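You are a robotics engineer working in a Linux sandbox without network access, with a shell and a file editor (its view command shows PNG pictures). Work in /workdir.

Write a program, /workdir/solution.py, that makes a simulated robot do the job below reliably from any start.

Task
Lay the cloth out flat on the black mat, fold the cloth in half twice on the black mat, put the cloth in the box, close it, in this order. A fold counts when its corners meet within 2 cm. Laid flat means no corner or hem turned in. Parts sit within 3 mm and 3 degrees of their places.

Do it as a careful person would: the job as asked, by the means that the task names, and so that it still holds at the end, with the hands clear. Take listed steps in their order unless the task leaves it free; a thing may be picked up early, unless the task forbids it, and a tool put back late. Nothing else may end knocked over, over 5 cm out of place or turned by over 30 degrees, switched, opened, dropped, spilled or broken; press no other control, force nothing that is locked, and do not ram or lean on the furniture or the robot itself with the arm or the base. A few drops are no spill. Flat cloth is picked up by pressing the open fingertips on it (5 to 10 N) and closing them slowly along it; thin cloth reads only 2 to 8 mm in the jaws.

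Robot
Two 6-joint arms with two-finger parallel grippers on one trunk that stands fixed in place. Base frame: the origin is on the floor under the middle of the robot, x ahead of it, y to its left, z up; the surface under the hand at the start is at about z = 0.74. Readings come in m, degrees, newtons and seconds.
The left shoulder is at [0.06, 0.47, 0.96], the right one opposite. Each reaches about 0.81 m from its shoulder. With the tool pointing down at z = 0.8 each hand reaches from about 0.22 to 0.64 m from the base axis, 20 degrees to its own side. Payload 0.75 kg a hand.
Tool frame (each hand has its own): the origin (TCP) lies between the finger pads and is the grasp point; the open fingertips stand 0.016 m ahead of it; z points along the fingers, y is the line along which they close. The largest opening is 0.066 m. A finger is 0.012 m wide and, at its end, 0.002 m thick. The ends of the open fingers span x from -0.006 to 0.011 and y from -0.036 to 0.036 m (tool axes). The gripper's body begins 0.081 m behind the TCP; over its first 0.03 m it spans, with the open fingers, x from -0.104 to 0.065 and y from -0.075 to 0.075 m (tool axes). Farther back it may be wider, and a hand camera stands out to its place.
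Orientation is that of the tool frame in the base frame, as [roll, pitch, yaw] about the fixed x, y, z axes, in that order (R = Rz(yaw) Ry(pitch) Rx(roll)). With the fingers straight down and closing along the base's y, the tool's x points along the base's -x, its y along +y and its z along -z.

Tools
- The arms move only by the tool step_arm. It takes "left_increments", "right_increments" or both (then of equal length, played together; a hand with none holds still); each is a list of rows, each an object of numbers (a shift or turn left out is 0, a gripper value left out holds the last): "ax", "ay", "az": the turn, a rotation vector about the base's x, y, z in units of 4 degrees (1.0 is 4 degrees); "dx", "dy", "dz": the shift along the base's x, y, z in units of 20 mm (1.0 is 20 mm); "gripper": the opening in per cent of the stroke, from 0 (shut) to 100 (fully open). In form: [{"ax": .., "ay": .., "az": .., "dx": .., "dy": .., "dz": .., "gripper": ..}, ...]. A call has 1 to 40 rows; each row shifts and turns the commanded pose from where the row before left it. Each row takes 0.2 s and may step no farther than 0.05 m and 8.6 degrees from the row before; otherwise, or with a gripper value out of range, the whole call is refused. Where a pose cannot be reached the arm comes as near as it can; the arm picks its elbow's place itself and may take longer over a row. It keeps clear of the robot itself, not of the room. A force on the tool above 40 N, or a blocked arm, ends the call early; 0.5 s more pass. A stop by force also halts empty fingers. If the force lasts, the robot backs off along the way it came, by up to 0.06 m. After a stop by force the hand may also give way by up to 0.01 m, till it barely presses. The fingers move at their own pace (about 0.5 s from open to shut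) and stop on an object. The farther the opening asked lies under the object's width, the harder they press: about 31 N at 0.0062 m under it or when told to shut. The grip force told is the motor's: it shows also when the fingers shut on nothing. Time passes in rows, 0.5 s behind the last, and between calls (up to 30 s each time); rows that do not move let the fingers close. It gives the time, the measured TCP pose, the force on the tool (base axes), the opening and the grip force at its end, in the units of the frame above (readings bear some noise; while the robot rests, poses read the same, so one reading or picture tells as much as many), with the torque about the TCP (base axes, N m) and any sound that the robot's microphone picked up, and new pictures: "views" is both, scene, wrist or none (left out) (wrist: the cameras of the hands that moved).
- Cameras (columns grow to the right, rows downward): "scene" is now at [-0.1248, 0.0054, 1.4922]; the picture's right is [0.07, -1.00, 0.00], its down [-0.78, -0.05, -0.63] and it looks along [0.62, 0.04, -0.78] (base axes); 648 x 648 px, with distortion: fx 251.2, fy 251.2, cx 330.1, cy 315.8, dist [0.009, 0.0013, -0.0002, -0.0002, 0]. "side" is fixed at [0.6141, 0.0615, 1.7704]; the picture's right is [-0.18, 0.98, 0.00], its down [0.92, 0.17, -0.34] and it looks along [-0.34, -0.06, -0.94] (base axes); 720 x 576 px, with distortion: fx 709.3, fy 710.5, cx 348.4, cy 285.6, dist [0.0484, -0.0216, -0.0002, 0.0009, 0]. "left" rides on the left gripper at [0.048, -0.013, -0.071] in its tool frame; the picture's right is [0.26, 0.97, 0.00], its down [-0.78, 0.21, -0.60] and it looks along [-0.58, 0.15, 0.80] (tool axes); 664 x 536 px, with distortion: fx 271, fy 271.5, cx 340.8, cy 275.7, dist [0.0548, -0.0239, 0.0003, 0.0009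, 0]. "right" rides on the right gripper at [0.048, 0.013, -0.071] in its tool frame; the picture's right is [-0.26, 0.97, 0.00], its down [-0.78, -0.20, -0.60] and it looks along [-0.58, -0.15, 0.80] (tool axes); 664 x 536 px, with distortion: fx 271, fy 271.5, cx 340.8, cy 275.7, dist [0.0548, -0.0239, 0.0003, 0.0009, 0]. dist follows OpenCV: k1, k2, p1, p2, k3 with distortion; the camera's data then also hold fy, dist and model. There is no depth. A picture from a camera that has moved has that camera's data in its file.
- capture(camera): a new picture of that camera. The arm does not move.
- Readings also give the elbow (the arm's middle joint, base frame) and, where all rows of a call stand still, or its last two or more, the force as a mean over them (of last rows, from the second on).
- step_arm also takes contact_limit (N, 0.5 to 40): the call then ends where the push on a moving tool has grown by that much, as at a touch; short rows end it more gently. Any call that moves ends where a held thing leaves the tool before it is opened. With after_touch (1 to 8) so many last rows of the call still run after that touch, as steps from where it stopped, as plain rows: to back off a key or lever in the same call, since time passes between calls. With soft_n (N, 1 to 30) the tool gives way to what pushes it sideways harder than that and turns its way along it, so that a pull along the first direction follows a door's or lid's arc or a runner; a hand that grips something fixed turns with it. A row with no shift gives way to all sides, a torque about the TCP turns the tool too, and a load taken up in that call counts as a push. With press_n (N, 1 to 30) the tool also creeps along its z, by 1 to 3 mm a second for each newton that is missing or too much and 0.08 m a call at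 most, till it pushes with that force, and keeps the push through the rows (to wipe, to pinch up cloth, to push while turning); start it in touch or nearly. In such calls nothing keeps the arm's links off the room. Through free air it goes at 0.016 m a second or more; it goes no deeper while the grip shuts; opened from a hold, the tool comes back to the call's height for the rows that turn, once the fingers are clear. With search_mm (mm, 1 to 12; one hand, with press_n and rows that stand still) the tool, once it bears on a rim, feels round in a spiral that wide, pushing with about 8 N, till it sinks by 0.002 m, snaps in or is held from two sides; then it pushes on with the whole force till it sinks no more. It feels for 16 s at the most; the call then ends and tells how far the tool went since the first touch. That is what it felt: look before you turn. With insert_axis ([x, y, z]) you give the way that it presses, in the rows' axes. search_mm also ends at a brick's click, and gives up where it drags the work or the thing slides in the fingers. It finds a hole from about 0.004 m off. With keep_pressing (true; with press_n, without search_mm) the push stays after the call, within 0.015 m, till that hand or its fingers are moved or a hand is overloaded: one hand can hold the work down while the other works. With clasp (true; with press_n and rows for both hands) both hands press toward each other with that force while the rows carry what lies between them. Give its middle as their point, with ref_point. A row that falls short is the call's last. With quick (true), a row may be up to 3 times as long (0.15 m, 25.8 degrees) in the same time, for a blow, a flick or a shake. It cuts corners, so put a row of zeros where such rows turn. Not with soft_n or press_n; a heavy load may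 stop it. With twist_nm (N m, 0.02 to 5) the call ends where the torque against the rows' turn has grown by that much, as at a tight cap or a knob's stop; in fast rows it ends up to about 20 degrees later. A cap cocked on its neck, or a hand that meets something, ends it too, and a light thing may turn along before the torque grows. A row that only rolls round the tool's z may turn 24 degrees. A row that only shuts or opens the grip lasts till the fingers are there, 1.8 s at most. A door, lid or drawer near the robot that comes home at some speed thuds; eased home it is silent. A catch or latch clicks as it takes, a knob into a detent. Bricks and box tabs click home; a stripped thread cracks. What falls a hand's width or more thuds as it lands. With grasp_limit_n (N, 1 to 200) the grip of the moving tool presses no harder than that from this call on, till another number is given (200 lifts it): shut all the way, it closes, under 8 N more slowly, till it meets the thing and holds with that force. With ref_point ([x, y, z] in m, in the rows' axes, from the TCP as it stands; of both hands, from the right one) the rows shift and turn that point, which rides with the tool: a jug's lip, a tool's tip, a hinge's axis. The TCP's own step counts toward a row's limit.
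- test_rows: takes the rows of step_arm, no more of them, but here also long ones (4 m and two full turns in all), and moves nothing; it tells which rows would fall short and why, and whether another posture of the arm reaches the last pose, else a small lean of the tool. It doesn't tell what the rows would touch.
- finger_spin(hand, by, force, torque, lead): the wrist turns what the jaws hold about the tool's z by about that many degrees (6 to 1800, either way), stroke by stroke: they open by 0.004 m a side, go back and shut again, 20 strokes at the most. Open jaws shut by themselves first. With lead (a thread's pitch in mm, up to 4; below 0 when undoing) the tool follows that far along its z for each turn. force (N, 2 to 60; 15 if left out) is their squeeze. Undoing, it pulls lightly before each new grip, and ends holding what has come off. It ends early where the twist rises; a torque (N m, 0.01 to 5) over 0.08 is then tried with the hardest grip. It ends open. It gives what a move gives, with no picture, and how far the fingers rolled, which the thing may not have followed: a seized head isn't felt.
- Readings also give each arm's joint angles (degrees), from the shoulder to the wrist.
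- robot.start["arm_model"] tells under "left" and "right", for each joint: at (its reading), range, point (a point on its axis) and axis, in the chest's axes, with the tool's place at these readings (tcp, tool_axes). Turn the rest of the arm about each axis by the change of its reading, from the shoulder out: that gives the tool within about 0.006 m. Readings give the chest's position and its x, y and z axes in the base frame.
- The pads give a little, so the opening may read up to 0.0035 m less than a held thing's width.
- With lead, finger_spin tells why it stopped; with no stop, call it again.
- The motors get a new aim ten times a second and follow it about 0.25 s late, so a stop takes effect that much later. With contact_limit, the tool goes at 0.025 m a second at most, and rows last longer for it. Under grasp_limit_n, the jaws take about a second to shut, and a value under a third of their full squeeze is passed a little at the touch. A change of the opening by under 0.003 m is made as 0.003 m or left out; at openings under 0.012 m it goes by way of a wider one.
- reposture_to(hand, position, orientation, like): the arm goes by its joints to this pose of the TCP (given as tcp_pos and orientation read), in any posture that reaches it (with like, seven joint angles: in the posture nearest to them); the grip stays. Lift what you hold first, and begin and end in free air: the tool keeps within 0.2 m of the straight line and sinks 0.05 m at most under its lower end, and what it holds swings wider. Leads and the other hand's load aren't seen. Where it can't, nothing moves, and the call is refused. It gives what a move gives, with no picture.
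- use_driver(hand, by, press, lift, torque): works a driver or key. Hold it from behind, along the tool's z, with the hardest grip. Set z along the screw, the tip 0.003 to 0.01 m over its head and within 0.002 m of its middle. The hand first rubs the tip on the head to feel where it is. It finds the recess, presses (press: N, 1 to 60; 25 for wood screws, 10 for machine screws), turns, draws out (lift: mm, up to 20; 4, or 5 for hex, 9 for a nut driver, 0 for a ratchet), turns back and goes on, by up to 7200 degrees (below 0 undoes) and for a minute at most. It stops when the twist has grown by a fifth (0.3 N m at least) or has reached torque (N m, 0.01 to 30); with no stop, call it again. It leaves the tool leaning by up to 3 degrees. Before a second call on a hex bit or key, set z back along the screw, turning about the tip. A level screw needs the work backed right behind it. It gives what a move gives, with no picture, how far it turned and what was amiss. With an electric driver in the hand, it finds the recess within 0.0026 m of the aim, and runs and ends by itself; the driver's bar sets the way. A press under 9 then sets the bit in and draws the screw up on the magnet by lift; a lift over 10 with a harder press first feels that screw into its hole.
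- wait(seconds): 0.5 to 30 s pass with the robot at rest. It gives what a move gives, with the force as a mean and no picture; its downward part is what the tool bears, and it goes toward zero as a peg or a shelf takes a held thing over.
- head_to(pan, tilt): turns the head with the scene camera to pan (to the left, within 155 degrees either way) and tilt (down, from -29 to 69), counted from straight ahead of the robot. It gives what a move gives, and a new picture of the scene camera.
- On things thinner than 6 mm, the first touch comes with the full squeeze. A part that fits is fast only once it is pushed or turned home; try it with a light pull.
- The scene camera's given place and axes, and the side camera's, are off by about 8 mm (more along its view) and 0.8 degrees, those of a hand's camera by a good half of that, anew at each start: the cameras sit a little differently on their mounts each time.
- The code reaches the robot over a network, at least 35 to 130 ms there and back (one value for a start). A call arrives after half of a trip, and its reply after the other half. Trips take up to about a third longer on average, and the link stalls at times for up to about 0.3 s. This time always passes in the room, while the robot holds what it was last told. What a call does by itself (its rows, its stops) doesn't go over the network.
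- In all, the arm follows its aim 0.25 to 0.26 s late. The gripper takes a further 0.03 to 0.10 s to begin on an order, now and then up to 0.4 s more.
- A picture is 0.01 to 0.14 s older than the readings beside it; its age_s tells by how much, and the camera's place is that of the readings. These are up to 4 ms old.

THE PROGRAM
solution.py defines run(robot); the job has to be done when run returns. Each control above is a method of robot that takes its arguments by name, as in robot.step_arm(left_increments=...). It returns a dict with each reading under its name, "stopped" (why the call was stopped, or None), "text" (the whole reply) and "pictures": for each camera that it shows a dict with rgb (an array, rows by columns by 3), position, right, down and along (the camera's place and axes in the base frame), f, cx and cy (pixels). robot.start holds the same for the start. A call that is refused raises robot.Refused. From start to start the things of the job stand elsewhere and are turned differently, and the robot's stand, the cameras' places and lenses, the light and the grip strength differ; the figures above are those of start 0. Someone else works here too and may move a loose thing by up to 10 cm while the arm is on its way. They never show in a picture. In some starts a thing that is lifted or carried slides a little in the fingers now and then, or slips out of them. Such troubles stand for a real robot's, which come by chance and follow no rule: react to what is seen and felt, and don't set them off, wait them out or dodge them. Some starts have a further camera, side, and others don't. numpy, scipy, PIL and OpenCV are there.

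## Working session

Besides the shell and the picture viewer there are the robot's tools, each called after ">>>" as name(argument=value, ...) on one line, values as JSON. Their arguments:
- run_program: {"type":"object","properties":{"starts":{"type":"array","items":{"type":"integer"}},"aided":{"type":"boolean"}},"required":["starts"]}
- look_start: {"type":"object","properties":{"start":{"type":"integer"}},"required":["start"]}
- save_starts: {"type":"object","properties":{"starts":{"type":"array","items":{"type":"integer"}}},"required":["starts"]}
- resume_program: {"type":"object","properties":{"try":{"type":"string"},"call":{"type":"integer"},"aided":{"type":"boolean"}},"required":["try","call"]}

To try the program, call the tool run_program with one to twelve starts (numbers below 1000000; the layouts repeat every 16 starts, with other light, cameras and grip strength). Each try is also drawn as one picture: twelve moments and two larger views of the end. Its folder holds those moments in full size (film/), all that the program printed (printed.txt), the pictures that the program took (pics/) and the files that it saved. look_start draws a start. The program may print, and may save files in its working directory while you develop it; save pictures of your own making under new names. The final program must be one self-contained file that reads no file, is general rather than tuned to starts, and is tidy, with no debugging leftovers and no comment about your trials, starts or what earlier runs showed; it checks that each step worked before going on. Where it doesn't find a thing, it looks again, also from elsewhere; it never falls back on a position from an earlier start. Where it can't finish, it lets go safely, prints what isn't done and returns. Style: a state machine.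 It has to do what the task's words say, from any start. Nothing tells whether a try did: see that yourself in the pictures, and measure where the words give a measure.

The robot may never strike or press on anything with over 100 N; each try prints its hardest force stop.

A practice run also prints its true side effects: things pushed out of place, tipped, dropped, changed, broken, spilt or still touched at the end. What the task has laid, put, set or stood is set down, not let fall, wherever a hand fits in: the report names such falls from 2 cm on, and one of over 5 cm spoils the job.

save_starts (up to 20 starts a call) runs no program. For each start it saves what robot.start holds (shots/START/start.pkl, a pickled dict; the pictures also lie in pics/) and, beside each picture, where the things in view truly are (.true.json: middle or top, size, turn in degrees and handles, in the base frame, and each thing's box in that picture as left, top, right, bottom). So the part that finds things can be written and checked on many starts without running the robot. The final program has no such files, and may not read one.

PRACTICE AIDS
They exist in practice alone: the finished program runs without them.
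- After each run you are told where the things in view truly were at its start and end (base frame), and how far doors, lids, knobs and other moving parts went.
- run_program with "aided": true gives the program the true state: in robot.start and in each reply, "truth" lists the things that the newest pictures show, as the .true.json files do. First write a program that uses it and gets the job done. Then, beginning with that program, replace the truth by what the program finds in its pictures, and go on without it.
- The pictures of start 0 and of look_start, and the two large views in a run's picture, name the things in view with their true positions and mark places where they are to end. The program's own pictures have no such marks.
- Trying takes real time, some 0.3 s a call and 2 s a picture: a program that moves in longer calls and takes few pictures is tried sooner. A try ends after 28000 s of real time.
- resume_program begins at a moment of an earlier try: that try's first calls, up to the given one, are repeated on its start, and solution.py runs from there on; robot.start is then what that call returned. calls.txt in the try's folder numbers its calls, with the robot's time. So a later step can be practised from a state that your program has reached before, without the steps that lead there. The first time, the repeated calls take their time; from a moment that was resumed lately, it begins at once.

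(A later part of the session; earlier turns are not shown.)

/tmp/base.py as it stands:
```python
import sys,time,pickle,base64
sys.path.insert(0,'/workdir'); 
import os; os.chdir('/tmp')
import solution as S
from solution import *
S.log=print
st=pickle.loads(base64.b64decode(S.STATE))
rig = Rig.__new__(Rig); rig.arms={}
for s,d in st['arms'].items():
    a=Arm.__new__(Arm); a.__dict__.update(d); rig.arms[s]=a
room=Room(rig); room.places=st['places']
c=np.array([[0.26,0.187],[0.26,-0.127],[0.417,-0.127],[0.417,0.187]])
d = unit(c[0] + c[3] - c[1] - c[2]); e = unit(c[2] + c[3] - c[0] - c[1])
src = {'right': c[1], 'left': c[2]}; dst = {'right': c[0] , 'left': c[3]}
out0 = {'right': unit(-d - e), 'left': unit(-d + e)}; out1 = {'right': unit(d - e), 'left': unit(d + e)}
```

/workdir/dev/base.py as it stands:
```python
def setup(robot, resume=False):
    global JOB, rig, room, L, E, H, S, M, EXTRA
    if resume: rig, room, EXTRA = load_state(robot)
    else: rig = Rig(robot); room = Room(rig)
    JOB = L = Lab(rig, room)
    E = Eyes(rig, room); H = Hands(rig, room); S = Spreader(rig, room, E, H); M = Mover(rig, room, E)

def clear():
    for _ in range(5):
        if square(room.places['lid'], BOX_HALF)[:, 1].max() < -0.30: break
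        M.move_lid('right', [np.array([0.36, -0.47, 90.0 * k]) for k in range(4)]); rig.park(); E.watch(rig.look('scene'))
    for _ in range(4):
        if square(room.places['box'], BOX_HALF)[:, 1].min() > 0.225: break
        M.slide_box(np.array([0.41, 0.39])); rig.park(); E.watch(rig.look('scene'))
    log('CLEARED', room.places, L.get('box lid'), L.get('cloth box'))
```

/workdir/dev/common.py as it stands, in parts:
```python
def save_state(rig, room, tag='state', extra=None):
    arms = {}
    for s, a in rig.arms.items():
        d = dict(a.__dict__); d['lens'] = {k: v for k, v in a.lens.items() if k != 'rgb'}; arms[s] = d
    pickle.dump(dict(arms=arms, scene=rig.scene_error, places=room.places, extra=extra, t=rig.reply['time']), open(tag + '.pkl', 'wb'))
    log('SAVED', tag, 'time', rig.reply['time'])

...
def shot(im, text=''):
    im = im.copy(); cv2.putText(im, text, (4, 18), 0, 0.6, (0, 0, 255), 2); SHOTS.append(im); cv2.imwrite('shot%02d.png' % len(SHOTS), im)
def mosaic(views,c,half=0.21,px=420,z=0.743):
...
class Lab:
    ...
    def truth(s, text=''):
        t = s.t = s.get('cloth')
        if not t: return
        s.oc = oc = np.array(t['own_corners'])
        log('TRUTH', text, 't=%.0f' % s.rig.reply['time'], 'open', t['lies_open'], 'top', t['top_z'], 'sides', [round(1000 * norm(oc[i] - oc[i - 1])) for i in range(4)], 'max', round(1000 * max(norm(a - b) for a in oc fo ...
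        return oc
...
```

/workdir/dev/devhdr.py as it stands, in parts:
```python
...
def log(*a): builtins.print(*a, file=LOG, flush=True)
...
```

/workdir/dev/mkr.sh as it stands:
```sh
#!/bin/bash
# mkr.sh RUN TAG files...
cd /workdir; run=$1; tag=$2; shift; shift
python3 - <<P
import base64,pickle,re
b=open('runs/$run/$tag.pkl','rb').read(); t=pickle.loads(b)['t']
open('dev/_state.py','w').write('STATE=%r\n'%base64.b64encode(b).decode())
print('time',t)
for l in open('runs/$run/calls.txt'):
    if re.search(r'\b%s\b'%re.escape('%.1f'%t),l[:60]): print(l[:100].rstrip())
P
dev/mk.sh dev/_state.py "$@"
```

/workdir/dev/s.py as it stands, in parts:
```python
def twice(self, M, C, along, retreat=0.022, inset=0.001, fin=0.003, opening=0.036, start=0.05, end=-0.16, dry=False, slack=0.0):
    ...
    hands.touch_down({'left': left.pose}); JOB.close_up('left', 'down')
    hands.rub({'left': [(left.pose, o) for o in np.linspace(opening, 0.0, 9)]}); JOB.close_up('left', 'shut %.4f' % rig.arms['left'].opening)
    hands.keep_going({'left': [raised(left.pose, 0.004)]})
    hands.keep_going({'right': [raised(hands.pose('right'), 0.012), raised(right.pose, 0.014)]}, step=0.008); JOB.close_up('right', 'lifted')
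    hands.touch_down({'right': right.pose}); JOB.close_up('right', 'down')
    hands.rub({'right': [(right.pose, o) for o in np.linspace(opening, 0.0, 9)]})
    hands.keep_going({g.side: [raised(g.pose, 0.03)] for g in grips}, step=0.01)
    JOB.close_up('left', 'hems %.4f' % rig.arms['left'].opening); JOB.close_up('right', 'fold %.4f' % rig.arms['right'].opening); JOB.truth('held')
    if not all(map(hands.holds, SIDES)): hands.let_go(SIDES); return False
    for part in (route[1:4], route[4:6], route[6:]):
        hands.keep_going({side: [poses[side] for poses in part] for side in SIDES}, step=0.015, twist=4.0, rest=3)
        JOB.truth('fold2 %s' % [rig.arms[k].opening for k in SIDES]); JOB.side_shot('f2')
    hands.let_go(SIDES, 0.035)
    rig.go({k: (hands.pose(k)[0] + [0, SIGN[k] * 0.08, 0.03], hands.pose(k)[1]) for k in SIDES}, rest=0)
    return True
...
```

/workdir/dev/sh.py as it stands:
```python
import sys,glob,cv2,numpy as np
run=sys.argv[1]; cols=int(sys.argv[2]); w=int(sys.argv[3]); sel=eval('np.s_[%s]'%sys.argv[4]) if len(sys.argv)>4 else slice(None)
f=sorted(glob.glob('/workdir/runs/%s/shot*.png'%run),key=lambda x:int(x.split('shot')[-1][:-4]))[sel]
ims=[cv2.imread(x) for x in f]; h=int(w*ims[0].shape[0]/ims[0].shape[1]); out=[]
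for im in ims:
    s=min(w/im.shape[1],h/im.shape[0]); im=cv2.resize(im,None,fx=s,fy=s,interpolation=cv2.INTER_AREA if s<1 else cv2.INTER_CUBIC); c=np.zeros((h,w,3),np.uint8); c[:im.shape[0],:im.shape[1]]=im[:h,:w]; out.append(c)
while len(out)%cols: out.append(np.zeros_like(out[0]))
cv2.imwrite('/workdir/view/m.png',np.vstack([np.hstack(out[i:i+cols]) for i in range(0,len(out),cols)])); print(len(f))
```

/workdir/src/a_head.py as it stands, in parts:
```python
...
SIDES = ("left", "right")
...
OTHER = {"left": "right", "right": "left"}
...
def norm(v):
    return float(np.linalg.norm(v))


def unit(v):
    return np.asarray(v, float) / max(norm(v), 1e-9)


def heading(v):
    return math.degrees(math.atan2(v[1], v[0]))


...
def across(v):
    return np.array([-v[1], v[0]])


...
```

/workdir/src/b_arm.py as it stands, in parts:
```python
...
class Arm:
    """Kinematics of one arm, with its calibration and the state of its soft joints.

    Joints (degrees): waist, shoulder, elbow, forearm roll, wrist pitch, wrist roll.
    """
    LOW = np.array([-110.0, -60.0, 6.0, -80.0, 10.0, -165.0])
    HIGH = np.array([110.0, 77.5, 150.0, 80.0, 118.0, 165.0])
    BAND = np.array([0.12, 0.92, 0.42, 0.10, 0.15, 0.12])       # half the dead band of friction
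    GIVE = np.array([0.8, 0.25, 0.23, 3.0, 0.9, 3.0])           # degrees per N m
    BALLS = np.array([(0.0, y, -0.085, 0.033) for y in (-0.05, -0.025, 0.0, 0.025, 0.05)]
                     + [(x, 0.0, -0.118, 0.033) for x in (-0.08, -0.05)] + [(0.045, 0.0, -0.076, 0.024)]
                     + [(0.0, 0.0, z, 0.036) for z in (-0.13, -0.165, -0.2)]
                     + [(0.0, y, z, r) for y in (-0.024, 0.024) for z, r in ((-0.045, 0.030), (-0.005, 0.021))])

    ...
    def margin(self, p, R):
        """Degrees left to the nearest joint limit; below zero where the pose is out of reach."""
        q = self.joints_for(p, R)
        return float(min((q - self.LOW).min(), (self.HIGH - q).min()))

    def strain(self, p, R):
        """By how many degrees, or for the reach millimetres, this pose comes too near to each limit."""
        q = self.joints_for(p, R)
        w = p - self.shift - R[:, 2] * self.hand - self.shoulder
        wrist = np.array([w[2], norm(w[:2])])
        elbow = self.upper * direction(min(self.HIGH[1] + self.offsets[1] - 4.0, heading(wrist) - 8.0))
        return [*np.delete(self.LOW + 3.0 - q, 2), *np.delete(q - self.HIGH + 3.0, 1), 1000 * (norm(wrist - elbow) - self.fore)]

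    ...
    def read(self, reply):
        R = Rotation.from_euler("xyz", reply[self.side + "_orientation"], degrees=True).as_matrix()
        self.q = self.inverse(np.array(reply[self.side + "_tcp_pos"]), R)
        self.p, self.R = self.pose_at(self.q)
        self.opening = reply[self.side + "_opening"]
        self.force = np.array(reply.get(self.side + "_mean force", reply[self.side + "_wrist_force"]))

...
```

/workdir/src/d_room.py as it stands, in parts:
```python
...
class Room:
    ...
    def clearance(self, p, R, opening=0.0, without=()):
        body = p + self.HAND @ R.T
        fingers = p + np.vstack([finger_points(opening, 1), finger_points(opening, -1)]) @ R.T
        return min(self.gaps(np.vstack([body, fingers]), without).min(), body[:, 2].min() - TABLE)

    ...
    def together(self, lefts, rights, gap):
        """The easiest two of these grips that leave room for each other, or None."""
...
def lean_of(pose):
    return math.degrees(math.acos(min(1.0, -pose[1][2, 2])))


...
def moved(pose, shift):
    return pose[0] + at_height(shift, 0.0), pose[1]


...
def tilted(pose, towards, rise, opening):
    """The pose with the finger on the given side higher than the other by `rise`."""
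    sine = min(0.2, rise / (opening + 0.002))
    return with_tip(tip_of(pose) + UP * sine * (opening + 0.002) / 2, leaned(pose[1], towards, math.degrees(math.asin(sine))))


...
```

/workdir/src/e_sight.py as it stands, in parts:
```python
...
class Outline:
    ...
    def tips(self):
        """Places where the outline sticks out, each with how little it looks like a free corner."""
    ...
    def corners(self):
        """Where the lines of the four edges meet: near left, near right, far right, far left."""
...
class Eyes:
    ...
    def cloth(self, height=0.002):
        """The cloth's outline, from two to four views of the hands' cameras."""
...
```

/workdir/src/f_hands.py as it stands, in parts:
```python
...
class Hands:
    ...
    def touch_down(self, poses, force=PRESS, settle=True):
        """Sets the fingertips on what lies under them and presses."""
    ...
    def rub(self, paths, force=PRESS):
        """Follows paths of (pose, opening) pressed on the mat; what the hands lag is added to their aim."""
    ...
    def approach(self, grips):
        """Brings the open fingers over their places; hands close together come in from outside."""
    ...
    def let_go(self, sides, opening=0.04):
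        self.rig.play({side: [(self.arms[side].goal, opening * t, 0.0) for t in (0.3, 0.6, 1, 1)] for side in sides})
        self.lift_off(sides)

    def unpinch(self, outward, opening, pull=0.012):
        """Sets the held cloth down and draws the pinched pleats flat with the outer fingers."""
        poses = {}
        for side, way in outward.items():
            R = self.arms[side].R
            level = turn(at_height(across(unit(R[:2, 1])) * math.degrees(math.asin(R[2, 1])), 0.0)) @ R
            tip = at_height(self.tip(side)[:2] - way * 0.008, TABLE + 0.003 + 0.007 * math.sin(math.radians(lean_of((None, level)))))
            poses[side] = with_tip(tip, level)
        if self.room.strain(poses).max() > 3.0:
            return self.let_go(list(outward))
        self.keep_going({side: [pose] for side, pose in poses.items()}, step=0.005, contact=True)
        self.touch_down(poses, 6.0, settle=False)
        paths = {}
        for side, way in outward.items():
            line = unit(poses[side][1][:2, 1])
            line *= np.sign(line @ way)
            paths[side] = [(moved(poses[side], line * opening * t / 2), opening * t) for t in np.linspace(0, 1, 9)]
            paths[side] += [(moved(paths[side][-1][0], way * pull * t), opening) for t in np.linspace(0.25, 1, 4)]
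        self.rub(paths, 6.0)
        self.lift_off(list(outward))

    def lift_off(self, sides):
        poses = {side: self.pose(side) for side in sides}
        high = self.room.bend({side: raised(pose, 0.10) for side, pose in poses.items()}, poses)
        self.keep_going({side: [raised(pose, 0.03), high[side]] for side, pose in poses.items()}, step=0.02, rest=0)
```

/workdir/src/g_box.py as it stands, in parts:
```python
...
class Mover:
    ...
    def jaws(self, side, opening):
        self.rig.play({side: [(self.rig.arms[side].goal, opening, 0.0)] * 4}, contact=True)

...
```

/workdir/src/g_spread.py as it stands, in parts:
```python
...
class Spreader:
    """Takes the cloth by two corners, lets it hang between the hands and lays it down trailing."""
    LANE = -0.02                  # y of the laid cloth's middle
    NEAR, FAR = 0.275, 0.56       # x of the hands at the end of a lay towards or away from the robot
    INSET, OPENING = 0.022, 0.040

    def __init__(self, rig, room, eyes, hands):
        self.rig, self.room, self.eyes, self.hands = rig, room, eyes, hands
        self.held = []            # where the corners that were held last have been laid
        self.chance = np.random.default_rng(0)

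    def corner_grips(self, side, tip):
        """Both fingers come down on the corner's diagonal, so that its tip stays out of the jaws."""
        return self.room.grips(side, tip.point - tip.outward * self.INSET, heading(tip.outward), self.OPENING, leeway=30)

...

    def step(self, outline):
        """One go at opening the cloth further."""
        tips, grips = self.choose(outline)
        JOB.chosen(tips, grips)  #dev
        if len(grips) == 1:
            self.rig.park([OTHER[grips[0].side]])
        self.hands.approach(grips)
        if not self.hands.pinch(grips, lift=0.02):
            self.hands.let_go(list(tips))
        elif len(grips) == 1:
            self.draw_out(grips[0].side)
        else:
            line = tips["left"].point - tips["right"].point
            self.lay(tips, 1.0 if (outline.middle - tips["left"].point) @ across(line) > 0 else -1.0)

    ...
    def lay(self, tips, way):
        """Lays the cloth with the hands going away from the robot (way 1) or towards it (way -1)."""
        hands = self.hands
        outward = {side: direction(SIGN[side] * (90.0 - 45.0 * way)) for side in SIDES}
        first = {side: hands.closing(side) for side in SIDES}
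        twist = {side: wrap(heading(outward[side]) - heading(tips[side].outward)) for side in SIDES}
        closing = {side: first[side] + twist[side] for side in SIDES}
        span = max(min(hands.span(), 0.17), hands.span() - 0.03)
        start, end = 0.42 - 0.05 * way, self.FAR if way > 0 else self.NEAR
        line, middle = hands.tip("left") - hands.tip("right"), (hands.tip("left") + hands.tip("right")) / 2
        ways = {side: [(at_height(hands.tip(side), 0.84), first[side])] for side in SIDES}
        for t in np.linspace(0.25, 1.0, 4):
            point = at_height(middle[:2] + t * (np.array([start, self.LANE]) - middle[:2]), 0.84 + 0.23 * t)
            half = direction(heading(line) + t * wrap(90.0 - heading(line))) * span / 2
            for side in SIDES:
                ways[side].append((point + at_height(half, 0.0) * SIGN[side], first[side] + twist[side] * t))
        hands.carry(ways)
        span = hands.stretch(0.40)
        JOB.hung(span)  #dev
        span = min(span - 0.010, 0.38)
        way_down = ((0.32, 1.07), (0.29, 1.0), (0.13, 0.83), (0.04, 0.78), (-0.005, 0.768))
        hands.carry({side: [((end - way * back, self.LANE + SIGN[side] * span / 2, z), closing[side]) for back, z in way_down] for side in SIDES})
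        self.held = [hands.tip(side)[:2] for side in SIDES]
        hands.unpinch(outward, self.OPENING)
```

View /workdir/runs/057_start12/film.png

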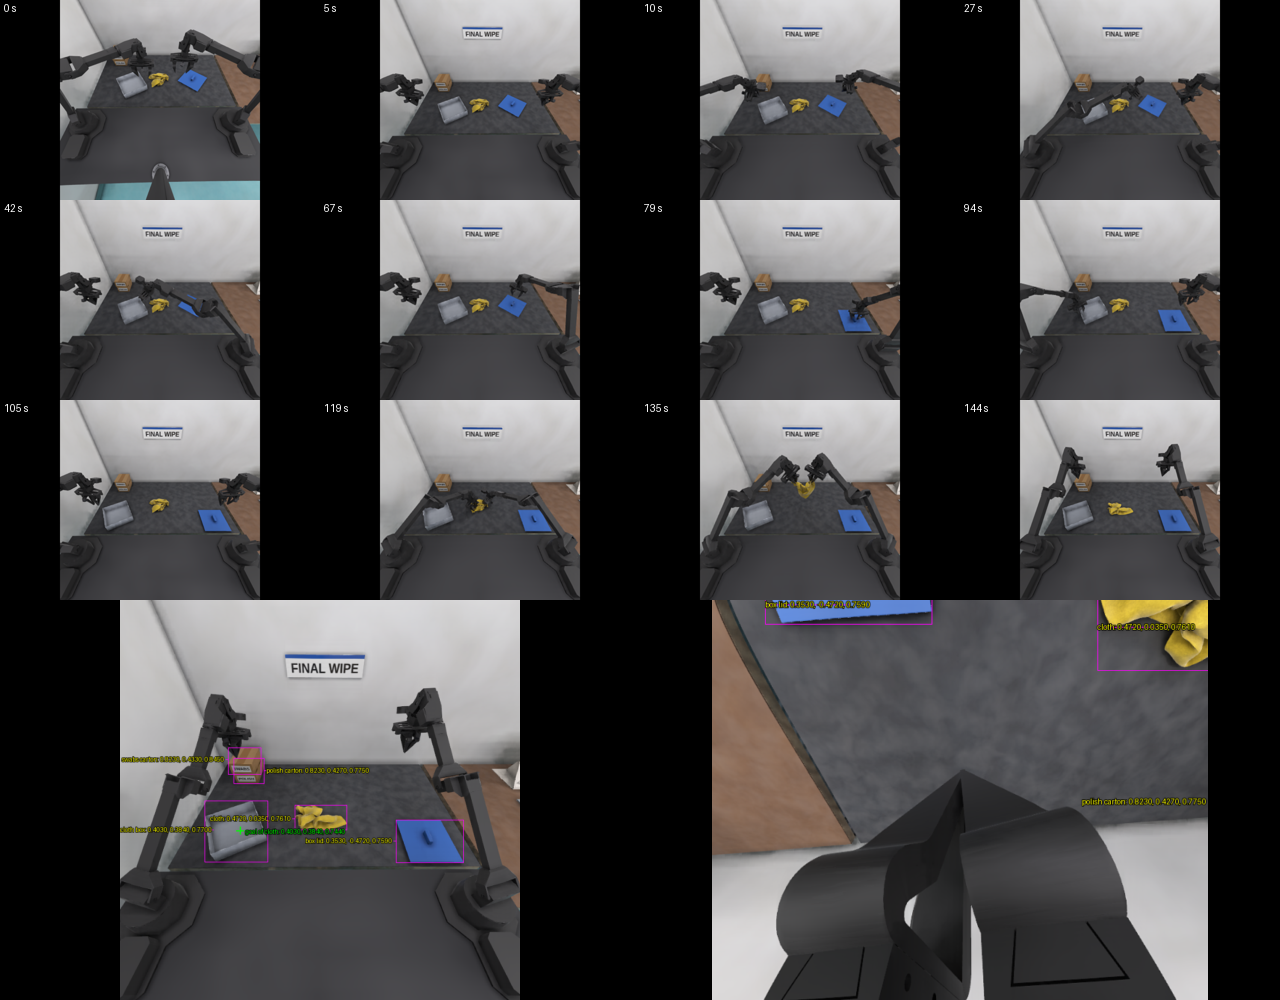

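```bash
cd /workdir; python3 - <<'P'
p='src/b_arm.py'; s=open(p).read()
s=s.replace("LOW = np.array([-110.0, -60.0, 6.0,","LOW = np.array([-110.0, -60.0, 20.0,").replace("heading(wrist) - 8.0","heading(wrist) - 14.0")
open(p,'w').write(s)
p='src/g_spread.py'; s=open(p).read()
s=s.replace("INSET, OPENING = 0.022, 0.040","INSET, OPENING = 0.018, 0.050")
s=s.replace("(0.04, 0.78), (-0.005, 0.768))","(0.04, 0.775), (0.0, 0.752))").replace("hands.unpinch(outward, self.OPENING)","hands.let_go(SIDES)")
s=s.replace('def step(self, outline):','def step(self, outline, flip=False):').replace("self.lay(tips, 1.0 if (outline.middle - tips[\"left\"].point) @ across(line) > 0 else -1.0)","self.lay(tips, 1.0 if ((outline.middle - tips[\"left\"].point) @ across(line) > 0) != flip else -1.0)")
s=s.replace('"""Both fingers come down on the corner\'s diagonal, so that its tip stays out of the jaws."""','"""One finger comes down beyond the tip and draws the cloth against the other."""')
open(p,'w').write(s)
p='src/f_hands.py'; s=open(p).read()
a=s.index('    def unpinch('); b=s.index('    def lift_off(')
open('old/unpinch.py','w').write(s[a:b])
s=s[:a]+s[b:]
open(p,'w').write(s)
P
cat > dev/iron.py <<'P'
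def plough(side, start, way, opening=0.05, rise=0.010):
    """grip whose trailing finger stands at start"""
    grips = room.grips(side, start + way * opening / 2, heading(way), opening, leeway=15)
    for g in grips: g.pose = tilted(g.pose, way, rise, opening)
    return grips

def iron(side, start, end, anchor, force=3.0):
    way = unit(end - start); other = OTHER[side]
    strokes = [g for g in plough(side, start, way) if rig.arms[side].margin(*moved(g.pose, end - start)) > 2 and room.clearance(*moved(g.pose, end - start), 0.05) > 0.006]
    anchors = room.grips(other, anchor, heading(way) + 90, 0.03, leeway=90)
    opts = {side: strokes, other: anchors}
    both = room.together(opts['left'], opts['right'], 0.03)
    if not both: log('no iron', len(strokes), len(anchors)); return
    g = {x.side: x for x in both}; log('IRON', side, start, end, [(round(x.closing), round(lean_of(x.pose))) for x in both])
    H.approach(both)
    H.touch_down({other: g[other].pose}, 10.0); H.touch_down({side: g[side].pose}, force)
    n = math.ceil(norm(end - start) / 0.006)
    H.rub({side: [(moved(g[side].pose, (end - start) * t), None) for t in np.linspace(0, 1, n + 1)]}, force)
    H.lift_off(SIDES)

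def corners_shot(o, text):
    c = o.corners(); ims = [mosaic(o.views, p + unit(c.mean(0) - p) * 0.025, 0.05, 240)[0] for p in c]
    shot(np.vstack([np.hstack([ims[3], ims[2]]), np.hstack([ims[0], ims[1]])]), text)

def iron_corner(c, i, force=3.0):
    side = 'left' if i in (0, 3) else 'right'; out = unit(c[i] - c.mean(0))
    iron(side, c[i] - out * 0.075, c[i] + out * 0.005, c[i] - out * 0.27, force)
P
cat > dev/e36.py <<'P'
def run(robot):
    setup(robot, True); S.held = EXTRA
    o = E.cloth(); corners_shot(o, 'start'); c = o.corners()
    for i in range(4): iron_corner(c, i); L.truth('ironed %d' % i)
    o = E.cloth(); corners_shot(o, 'ironed')
    S.step(o, flip=True)
    o = E.cloth(); corners_shot(o, 'flipped'); c = o.corners(); save_state(rig, room, 'flip', S.held)
    for i in range(4): iron_corner(c, i); L.truth('ironed %d' % i)
    o = E.cloth(); corners_shot(o, 'ironed'); save_state(rig, room, 'flat', S.held)
P
dev/mkr.sh 056_start6 s6 dev/base.py dev/iron.py dev/e36.py
```

```text
time 414.3
257 414.3 s step_arm
built
```

>>> resume_program(try="056_start6", call=261, aided=true)

```text
refused: call: 1 to 260 in that try
```

```bash
cd /workdir; tail -8 runs/056_start6/calls.txt; ls -d runs/058*; W=150 dev/lg runs/058*/log.txt; python3 dev/sh.py 058_start6 4 480
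```

```text
253 409.3 s capture
254 412.4 s step_arm
255 412.5 s capture
256 412.5 s capture
257 414.3 s step_arm
258 414.4 s capture
259 414.5 s capture
260 414.7 s capturels: cannot access 'runs/058*': No such file or directory
sed: can't read runs/058*/log.txt: No such file or directory
Traceback (most recent call last):
  File "/workdir/dev/sh.py", line 4, in <module>
    ims=[cv2.imread(x) for x in f]; h=int(w*ims[0].shape[0]/ims[0].shape[1]); out=[]
                                            ~~~^^^
IndexError: list index out of range
```

>>> resume_program(try="056_start6", call=257, aided=true)

```text
start 6: the program ran to its end; ended at 683 s after 193 calls; force stops 0; side effects: none; picture: runs/058_start6/film.png
truly, at the start (base frame, m): cloth middle [0.406, -0.037, 0.765], its own corners [[0.328, 0.036, 0.741], [0.4, -0.056, 0.741], [0.419, -0.141, 0.741], [0.401, 0.059, 0.749]], 19% lying open; black mat top [0.533, -0.02, 0.74], turned -90.0 degrees; box top [0.395, 0.281, 0.744], turned 45.0 degrees; cloth box middle [0.395, 0.281, 0.77], turned 45.0 degrees; box lid middle [0.475, -0.324, 0.759], turned -81.0 degrees
truly, at the end (base frame, m): cloth middle [0.409, -0.033, 0.745], its own corners [[0.554, 0.078, 0.741], [0.256, 0.091, 0.752], [0.307, -0.207, 0.741], [0.553, -0.12, 0.746]], 73% lying open; black mat top [0.533, -0.02, 0.74], turned -90.0 degrees; box top [0.41, 0.386, 0.744], turned 46.0 degrees; cloth box middle [0.41, 0.386, 0.77], turned 46.0 degrees; box lid middle [0.357, -0.47, 0.759], turned -91.0 degrees
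```

```bash
cd /workdir; ls -d runs/058*; W=150 dev/lg runs/058*/log.txt; python3 dev/sh.py 058_start6 4 480
```

```text
runs/058_start6
TRUTH look 1 t=423 open 0.97 top 0.765 sides [297, 297, 284, 294] max 431 [[0.276, 0.136, 0.741], [0.573, 0.12, 0.741], [0.585, -0.163, 0.765], [0.291
IRON left [0.3292 0.0917] [0.2718 0.1475] [(-44, 11), (196, 12)]
TRUTH ironed 0 t=446 open 0.96 top 0.764 sides [302, 303, 286, 295] max 438 [[0.271, 0.141, 0.741], [0.573, 0.122, 0.741], [0.586, -0.163, 0.764], [0.
IRON right [ 0.3352 -0.1144] [ 0.2791 -0.1715] [(166, 12), (226, 11)]
TRUTH ironed 1 t=472 open 0.93 top 0.762 sides [290, 307, 294, 284] max 419 [[0.265, 0.122, 0.741], [0.572, 0.123, 0.741], [0.565, -0.17, 0.762], [0.2
IRON right [ 0.5449 -0.1159] [ 0.6028 -0.1711] [(46, 6), (136, 16)]
TRUTH ironed 2 t=496 open 0.92 top 0.756 sides [302, 309, 293, 289] max 442 [[0.27, 0.124, 0.741], [0.579, 0.108, 0.741], [0.586, -0.185, 0.756], [0.2
IRON left [0.5342 0.09 ] [0.5897 0.1476] [(46, 16), (136, 6)]
TRUTH ironed 3 t=517 open 0.93 top 0.756 sides [303, 309, 292, 289] max 441 [[0.272, 0.125, 0.741], [0.58, 0.107, 0.741], [0.586, -0.185, 0.756], [0.2
TRUTH look 2 t=526 open 0.93 top 0.756 sides [303, 309, 292, 289] max 441 [[0.272, 0.125, 0.741], [0.58, 0.107, 0.741], [0.586, -0.185, 0.756], [0.297
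CHOSEN [('left', 'c0/1mm', (1.3)), ('right', 'c3/4mm', (5.2))] [(-42, 0, 5), (225, 0, 6)]
 STOP t=538 stopped in row 4 (left hand): the held thing left the tool; the commanded pose is now the measured one
 PINCH {'left': (0.0014, 0), 'right': (0.0023, 0)}
SPAN 0.252 [0.0013, 0.0023]
TRUTH look 3 t=579 open 0.67 top 0.776 sides [241, 283, 254, 218] max 375 [[0.57, 0.096, 0.746], [0.287, 0.1, 0.748], [0.353, -0.145, 0.741], [0.571, 
SAVED flip time 578.9
IRON left [0.322 0.0638] [0.2588 0.1128] [(142, 11), (67, 12)]
TRUTH ironed 0 t=601 open 0.68 top 0.771 sides [230, 290, 272, 216] max 399 [[0.55, 0.087, 0.741], [0.261, 0.111, 0.755], [0.353, -0.145, 0.741], [0.5
IRON right [ 0.3447 -0.0963] [ 0.2865 -0.1512] [(103, 18), (223, 11)]
TRUTH ironed 1 t=626 open 0.73 top 0.77 sides [209, 298, 303, 261] max 381 [[0.549, 0.087, 0.741], [0.251, 0.09, 0.754], [0.307, -0.207, 0.741], [0.55
IRON right [ 0.5231 -0.0803] [ 0.5901 -0.124 ] [(57, 6), (147, 21)]
TRUTH ironed 2 t=650 open 0.74 top 0.772 sides [211, 298, 302, 262] max 381 [[0.549, 0.087, 0.741], [0.251, 0.09, 0.753], [0.307, -0.207, 0.741], [0.5
IRON left [0.5107 0.043 ] [0.5752 0.0902] [(36, 21), (126, 6)]
TRUTH ironed 3 t=674 open 0.73 top 0.772 sides [198, 298, 303, 261] max 377 [[0.554, 0.078, 0.741], [0.256, 0.091, 0.752], [0.307, -0.207, 0.741], [0.
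TRUTH look 4 t=682 open 0.73 top 0.772 sides [198, 298, 303, 261] max 377 [[0.554, 0.078, 0.741], [0.256, 0.091, 0.752], [0.307, -0.207, 0.741], [0.55
SAVED flat time 682.4
8
```

View /workdir/view/m.png

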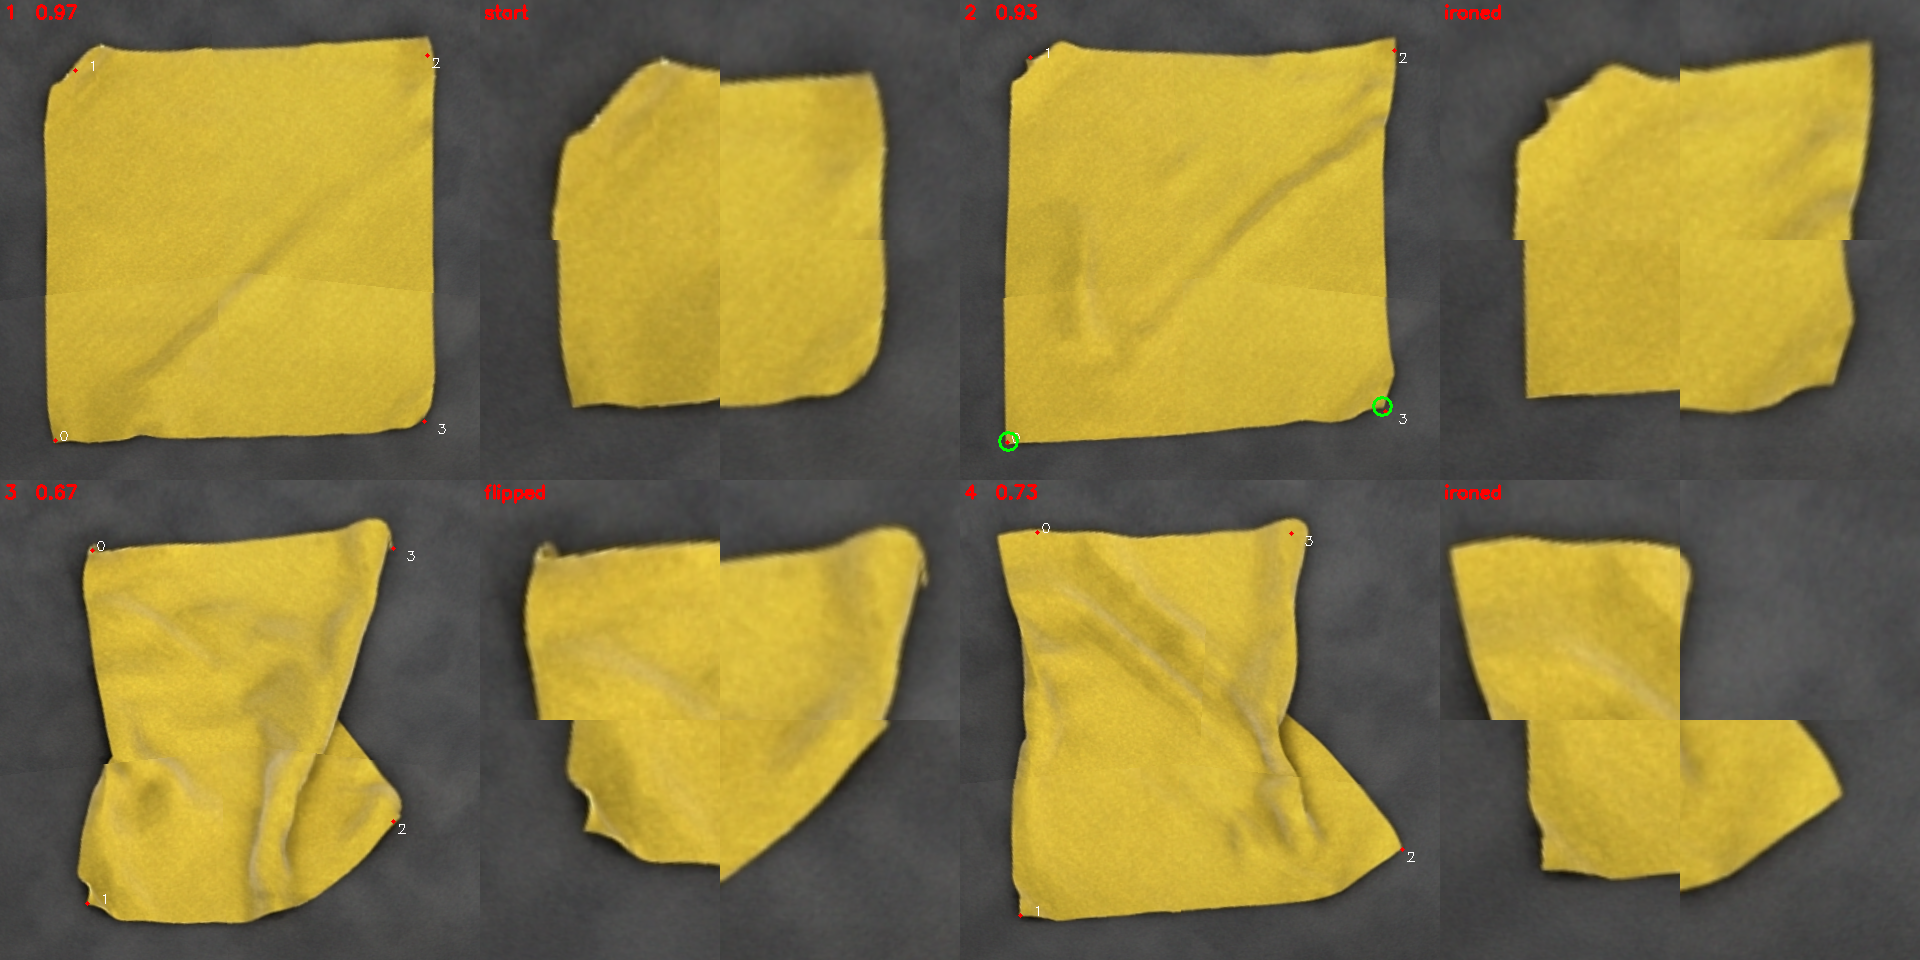

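```bash
cd /workdir; ls -l --time-style=full-iso runs/058_start6 | awk '{print $7,$9}' | cut -c1-8,19- | sort | head -30; for s in 0 1 3 4 5 6 7 9 10 12 13 24; do echo $s $(ls -l --time-style=full-iso runs/057_start$s/{shot01.png,log.txt,solution.py} | awk '{print substr($7,1,8)}'); done; ls runs/058_start6/pics | wc -l
```

```text
 
00:00:00 calls.txt
00:00:00 film.png
07:23:25 printed.txt
07:23:25 solution.py
07:34:54 shot01.png
07:34:54 shot02.png
07:34:54 snap01.pkl
07:37:23 shot04.png
07:37:23 snap02.pkl
07:37:24 shot03.png
07:38:57 shot05.png
07:38:57 snap03.pkl
07:38:58 flip.pkl
07:38:58 shot06.png
07:41:38 trace.txt
07:41:42 flat.pkl
07:41:42 log.txt
07:41:42 pics
07:41:42 shot07.png
07:41:42 shot08.png
07:41:42 snap04.pkl
07:42:02 film
0 07:13:08 07:07:22 07:05:08
1 07:15:13 07:07:18 07:05:03
3 07:15:59 07:07:25 07:05:01
4 07:15:24 07:06:45 07:04:37
5 07:18:42 07:07:49 07:05:08
6 07:18:08 07:07:20 07:04:39
7 07:16:27 07:07:08 07:04:38
9 07:15:59 07:06:55 07:04:36
10 07:14:26 07:07:00 07:04:37
12 07:09:03 07:07:23 07:04:58
13 07:17:53 07:08:12 07:05:04
24 07:15:51 07:06:30 07:04:39
64
```

```bash
cd /workdir; for r in runs/02[6-9]_* runs/03[0-5]_*; do echo $r $(grep -o "open [0-9.]*" $r/log.txt $r/printed.txt 2>/dev/null | cut -d' ' -f2 | tr '\n' ' '); done; grep -n "def run" -A45 runs/035_start7/solution.py | cut -c1-190 | head -70
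```

```text
runs/026_start7 0.99 0.99 0.99 0.99 1.0 1.0
runs/027_start7 1.0 0.12 0.5 0.12 0.25 0.26 0.1 0.1 0.24
runs/028_start7 0.5 0.13 0.15 0.13 0.25 0.25 0.25
runs/029_start7 1.0 0.2
runs/030_start7 1.0 0.1 0.5
runs/031_start7 0.5 0.49
runs/032_start7 0.5 0.45 0.07 0.31 0.24 0.24
runs/033_start7 1.0 0.12 0.52
runs/034_start7 0.52
runs/035_start7 1.0 0.11 0.5
1470:def run(robot):
1471-    global JOB
1472-    rig, room, _ = load_state(robot); JOB = L = Lab(rig, room); F = Folder(rig, room, L.h); slide_box(rig, room, (0.41, 0.39)); L.snap('begin'); save_state(rig, room, 'flat')
1473-    for _ in range(3):
1474-        ok = F.once(quad(Outline(L.views))); L.snap('fold1')
1475-        if ok: break
1476-    quad(Outline(L.views)); save_state(rig, room, 'f1')
```

```bash
cd /workdir; for r in runs/01[6-9]_* runs/02[0-5]_*; do echo $r $(grep -o "open [0-9.]*" $r/log.txt $r/printed.txt 2>/dev/null | cut -d' ' -f2 | tr '\n' ' ') $(ls $r | grep -c shot); done; grep -n "def run" -A25 runs/025_start7/solution.py | cut -c1-190 | head -40;  grep -n "def run" -A25 runs/026_start7/solution.py | cut -c1-190 | head -40; W=220 dev/lg runs/02[4-6]*/log.txt | grep -v STOP | head -50
```

```text
runs/016_start7 0.88 0.13 0.96 0.99 0.92 2
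runs/017_start7 0.99 0.1 0.49 0.53 3
runs/018_start7 0.53 0.23 0.23 0.24 0.14 0.17 0.3 0.31 5
runs/019_start7 0.99 0.1 0.47 0.49 0.14 0.16 0.18 6
runs/020_start7 0.49 0.15 0.15 0.35 0.37 5
runs/021_start7 0.49 0.46 5
runs/022_start7 15
runs/023_start7 0.49 0.13 0.12 0.26 0.27 5
runs/024_start7 0.27 0.12 0.23 0.32 0.33 4
runs/025_start7 0.99 0.99 0.99 0.99 0
1314:def run(robot):
1315-    rig, room, _ = load_state(robot); L = Lab(rig, room); rig.park(opening=0.0)
1316-    c = np.array([[0.2689, 0.0179], [0.2829, -0.2969], [0.5950, -0.2860], [0.5870, 0.0289]]); m = c.mean(0); inn = [unit(m - p) for p in c]
1317-    oc = L.truth('begin')
1318-    stroke(L, 'right', [oc[3, :2] + inn[2] * 0.002], heading(inn[2]) + 90); L.truth('pressed far right')
1319-    stroke(L, 'right', [c[2] + inn[2] * 0.04, c[2] + inn[2] * 0.01], heading(inn[2])); L.truth('stroked far right')
1320-    stroke(L, 'right', [c[1] + inn[1] * 0.016], heading(inn[1])); L.truth('pressed near right'); rig.park(['right'])
1321-    stroke(L, 'left', [c[0] + inn[0] * 0.028, c[0] + inn[0] * 0.06], heading(inn[0])); L.truth('inward near left')
1322-    L.snap('after')
1323-    c = quad(Outline(L.views)); oc = L.oc
1324-    stroke(L, 'left', [oc[1, :2] + inn[0] * 0.01, oc[1, :2] - inn[0] * 0.025], heading(inn[0])); L.truth('outward near left')
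1325-    L.snap('after')
1333:def run(robot):
1334-    rig, room, _ = load_state(robot); L = Lab(rig, room); rig.park(opening=0.0)
1335-    c = np.array([[0.2689, 0.0179], [0.2829, -0.2969], [0.5950, -0.2860], [0.5870, 0.0289]]); m = c.mean(0); inn = [unit(m - p) for p in c]
1336-    oc = L.truth('begin')
1337-    smooth(L, 'right', c[2], inn[2], 0.045); L.truth('far right')
1338-    smooth(L, 'left', c[0], inn[0], 0.045, pull=0.01); L.truth('near left')
1339-    smooth(L, 'left', c[3], inn[3]); L.truth('far left')
1340-    smooth(L, 'right', c[1], inn[1]); L.truth('near right')
1341-    L.snap('after'); c = quad(Outline(L.views)); save_state(rig, room, 'flat')
TRUTH begin t=480 open 0.27 top 0.771 [[0.444, 0.036, 0.741], [0.43, 0.038, 0.741], [0.443, 0.001, 0.741], [0.456, 0.001, 0.747]] sides [0.037, 0.014, 0.039, 0.014]
QUAD [[0.2910, 0.0120], [0.3030, -0.1260], [0.4769, -0.1669], [0.4490, 0.0500]] [0.162, 0.139, 0.179, 0.219]
 down 1.5 [ 3.3 -7.1 15.9] 0
 gathered 0.0026 [-17.4 -7. -1. ]
TRUTH hang t=497 open 0.12 top 0.964 [[0.438, -0.006, 0.741], [0.42, 0.0, 0.82], [0.399, -0.015, 0.795], [0.433, -0.068, 0.747]] sides [0.062, 0.081, 0.036, 0.079]
TRUTH over t=503 open 0.23 top 0.892 [[0.512, 0.092, 0.746], [0.529, 0.235, 0.751], [0.509, 0.248, 0.745], [0.418, 0.057, 0.748]] sides [0.1, 0.144, 0.025, 0.212]
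TRUTH low t=506 open 0.32 top 0.814 [[0.527, 0.119, 0.741], [0.511, 0.244, 0.745], [0.478, 0.241, 0.745], [0.412, 0.065, 0.745]] sides [0.127, 0.126, 0.033, 0.188]
TRUTH box t=513 open 0.33 top 0.813 [[0.527, 0.119, 0.741], [0.511, 0.247, 0.745], [0.478, 0.241, 0.745], [0.412, 0.065, 0.745]] sides [0.127, 0.129, 0.034, 0.188]
TRUTH begin t=370 open 0.99 top 0.759 [[0.583, 0.026, 0.749], [0.291, 0.008, 0.741], [0.286, -0.289, 0.741], [0.578, -0.271, 0.759]] sides [0.297, 0.293, 0.297, 0.293]
TRUTH pressed far right t=380 open 0.99 top 0.755 [[0.583, 0.026, 0.749], [0.291, 0.008, 0.741], [0.286, -0.289, 0.741], [0.575, -0.268, 0.752]] sides [0.294, 0.293, 0.297, 0.29]
 rub [('r', [6.0, -11.0], 9), ('r', [-1.0, -4.0], 9), ('r', [-2.0, 0.0], 5)] [0.0]
TRUTH stroked far right t=393 open 0.99 top 0.752 [[0.598, 0.007, 0.749], [0.295, 0.002, 0.741], [0.298, -0.302, 0.741], [0.593, -0.288, 0.752]] sides [0.295, 0.303, 0.304, 0.296]
TRUTH pressed near right t=401 open 0.99 top 0.752 [[0.598, 0.007, 0.749], [0.295, 0.002, 0.741], [0.299, -0.303, 0.741], [0.593, -0.288, 0.752]] sides [0.295, 0.303, 0.305, 0.295]
TRUTH begin t=370 open 0.99 top 0.759 [[0.583, 0.026, 0.749], [0.291, 0.008, 0.741], [0.286, -0.289, 0.741], [0.578, -0.271, 0.759]] sides [0.297, 0.293, 0.297, 0.293]
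 smooth (0, 137)
 rub [('r', [-3.0, 5.0], 7), ('r', [4.0, -1.0], 9), ('r', [7.0, -14.0], 12), ('r', [-0.0, -4.0], 11)] [0.0571]
TRUTH far right t=387 open 0.99 top 0.755 [[0.583, 0.026, 0.749], [0.291, 0.008, 0.741], [0.286, -0.29, 0.742], [0.591, -0.28, 0.754]] sides [0.306, 0.293, 0.298, 0.305]
 smooth (3, -43)
 rub [('l', [4.0, -1.0], 9), ('l', [2.0, 1.0], 8), ('l', [-8.0, 0.0], 3), ('l', [-3.0, -1.0], 3), ('l', [-1.0, -1.0], 2)] [0.0569]
TRUTH near left t=407 open 0.99 top 0.755 [[0.583, 0.026, 0.749], [0.288, 0.015, 0.741], [0.285, -0.29, 0.742], [0.591, -0.28, 0.754]] sides [0.306, 0.295, 0.305, 0.306]
 smooth None
TRUTH far left t=407 open 0.99 top 0.755 [[0.583, 0.026, 0.749], [0.288, 0.015, 0.741], [0.285, -0.29, 0.742], [0.591, -0.28, 0.754]] sides [0.306, 0.295, 0.305, 0.306]
 smooth (0, 47)
 rub [('r', [3.0, 2.0], 8), ('r', [-4.0, -5.0], 0), ('r', [0.0, 0.0], -1), ('r', [0.0, 1.0], -2)] [0.0564]
TRUTH near right t=421 open 1.0 top 0.755 [[0.583, 0.026, 0.749], [0.288, 0.015, 0.741], [0.281, -0.295, 0.741], [0.591, -0.28, 0.754]] sides [0.306, 0.295, 0.31, 0.311]
TRUTH after t=422 open 1.0 top 0.755 [[0.583, 0.026, 0.749], [0.288, 0.015, 0.741], [0.281, -0.295, 0.741], [0.591, -0.28, 0.754]] sides [0.306, 0.295, 0.31, 0.311]
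QUAD [[0.2700, 0.0179], [0.2809, -0.2960], [0.5960, -0.2890], [0.5879, 0.0289]] [0.318, 0.314, 0.314, 0.317]
SAVED flat time 427.9
```

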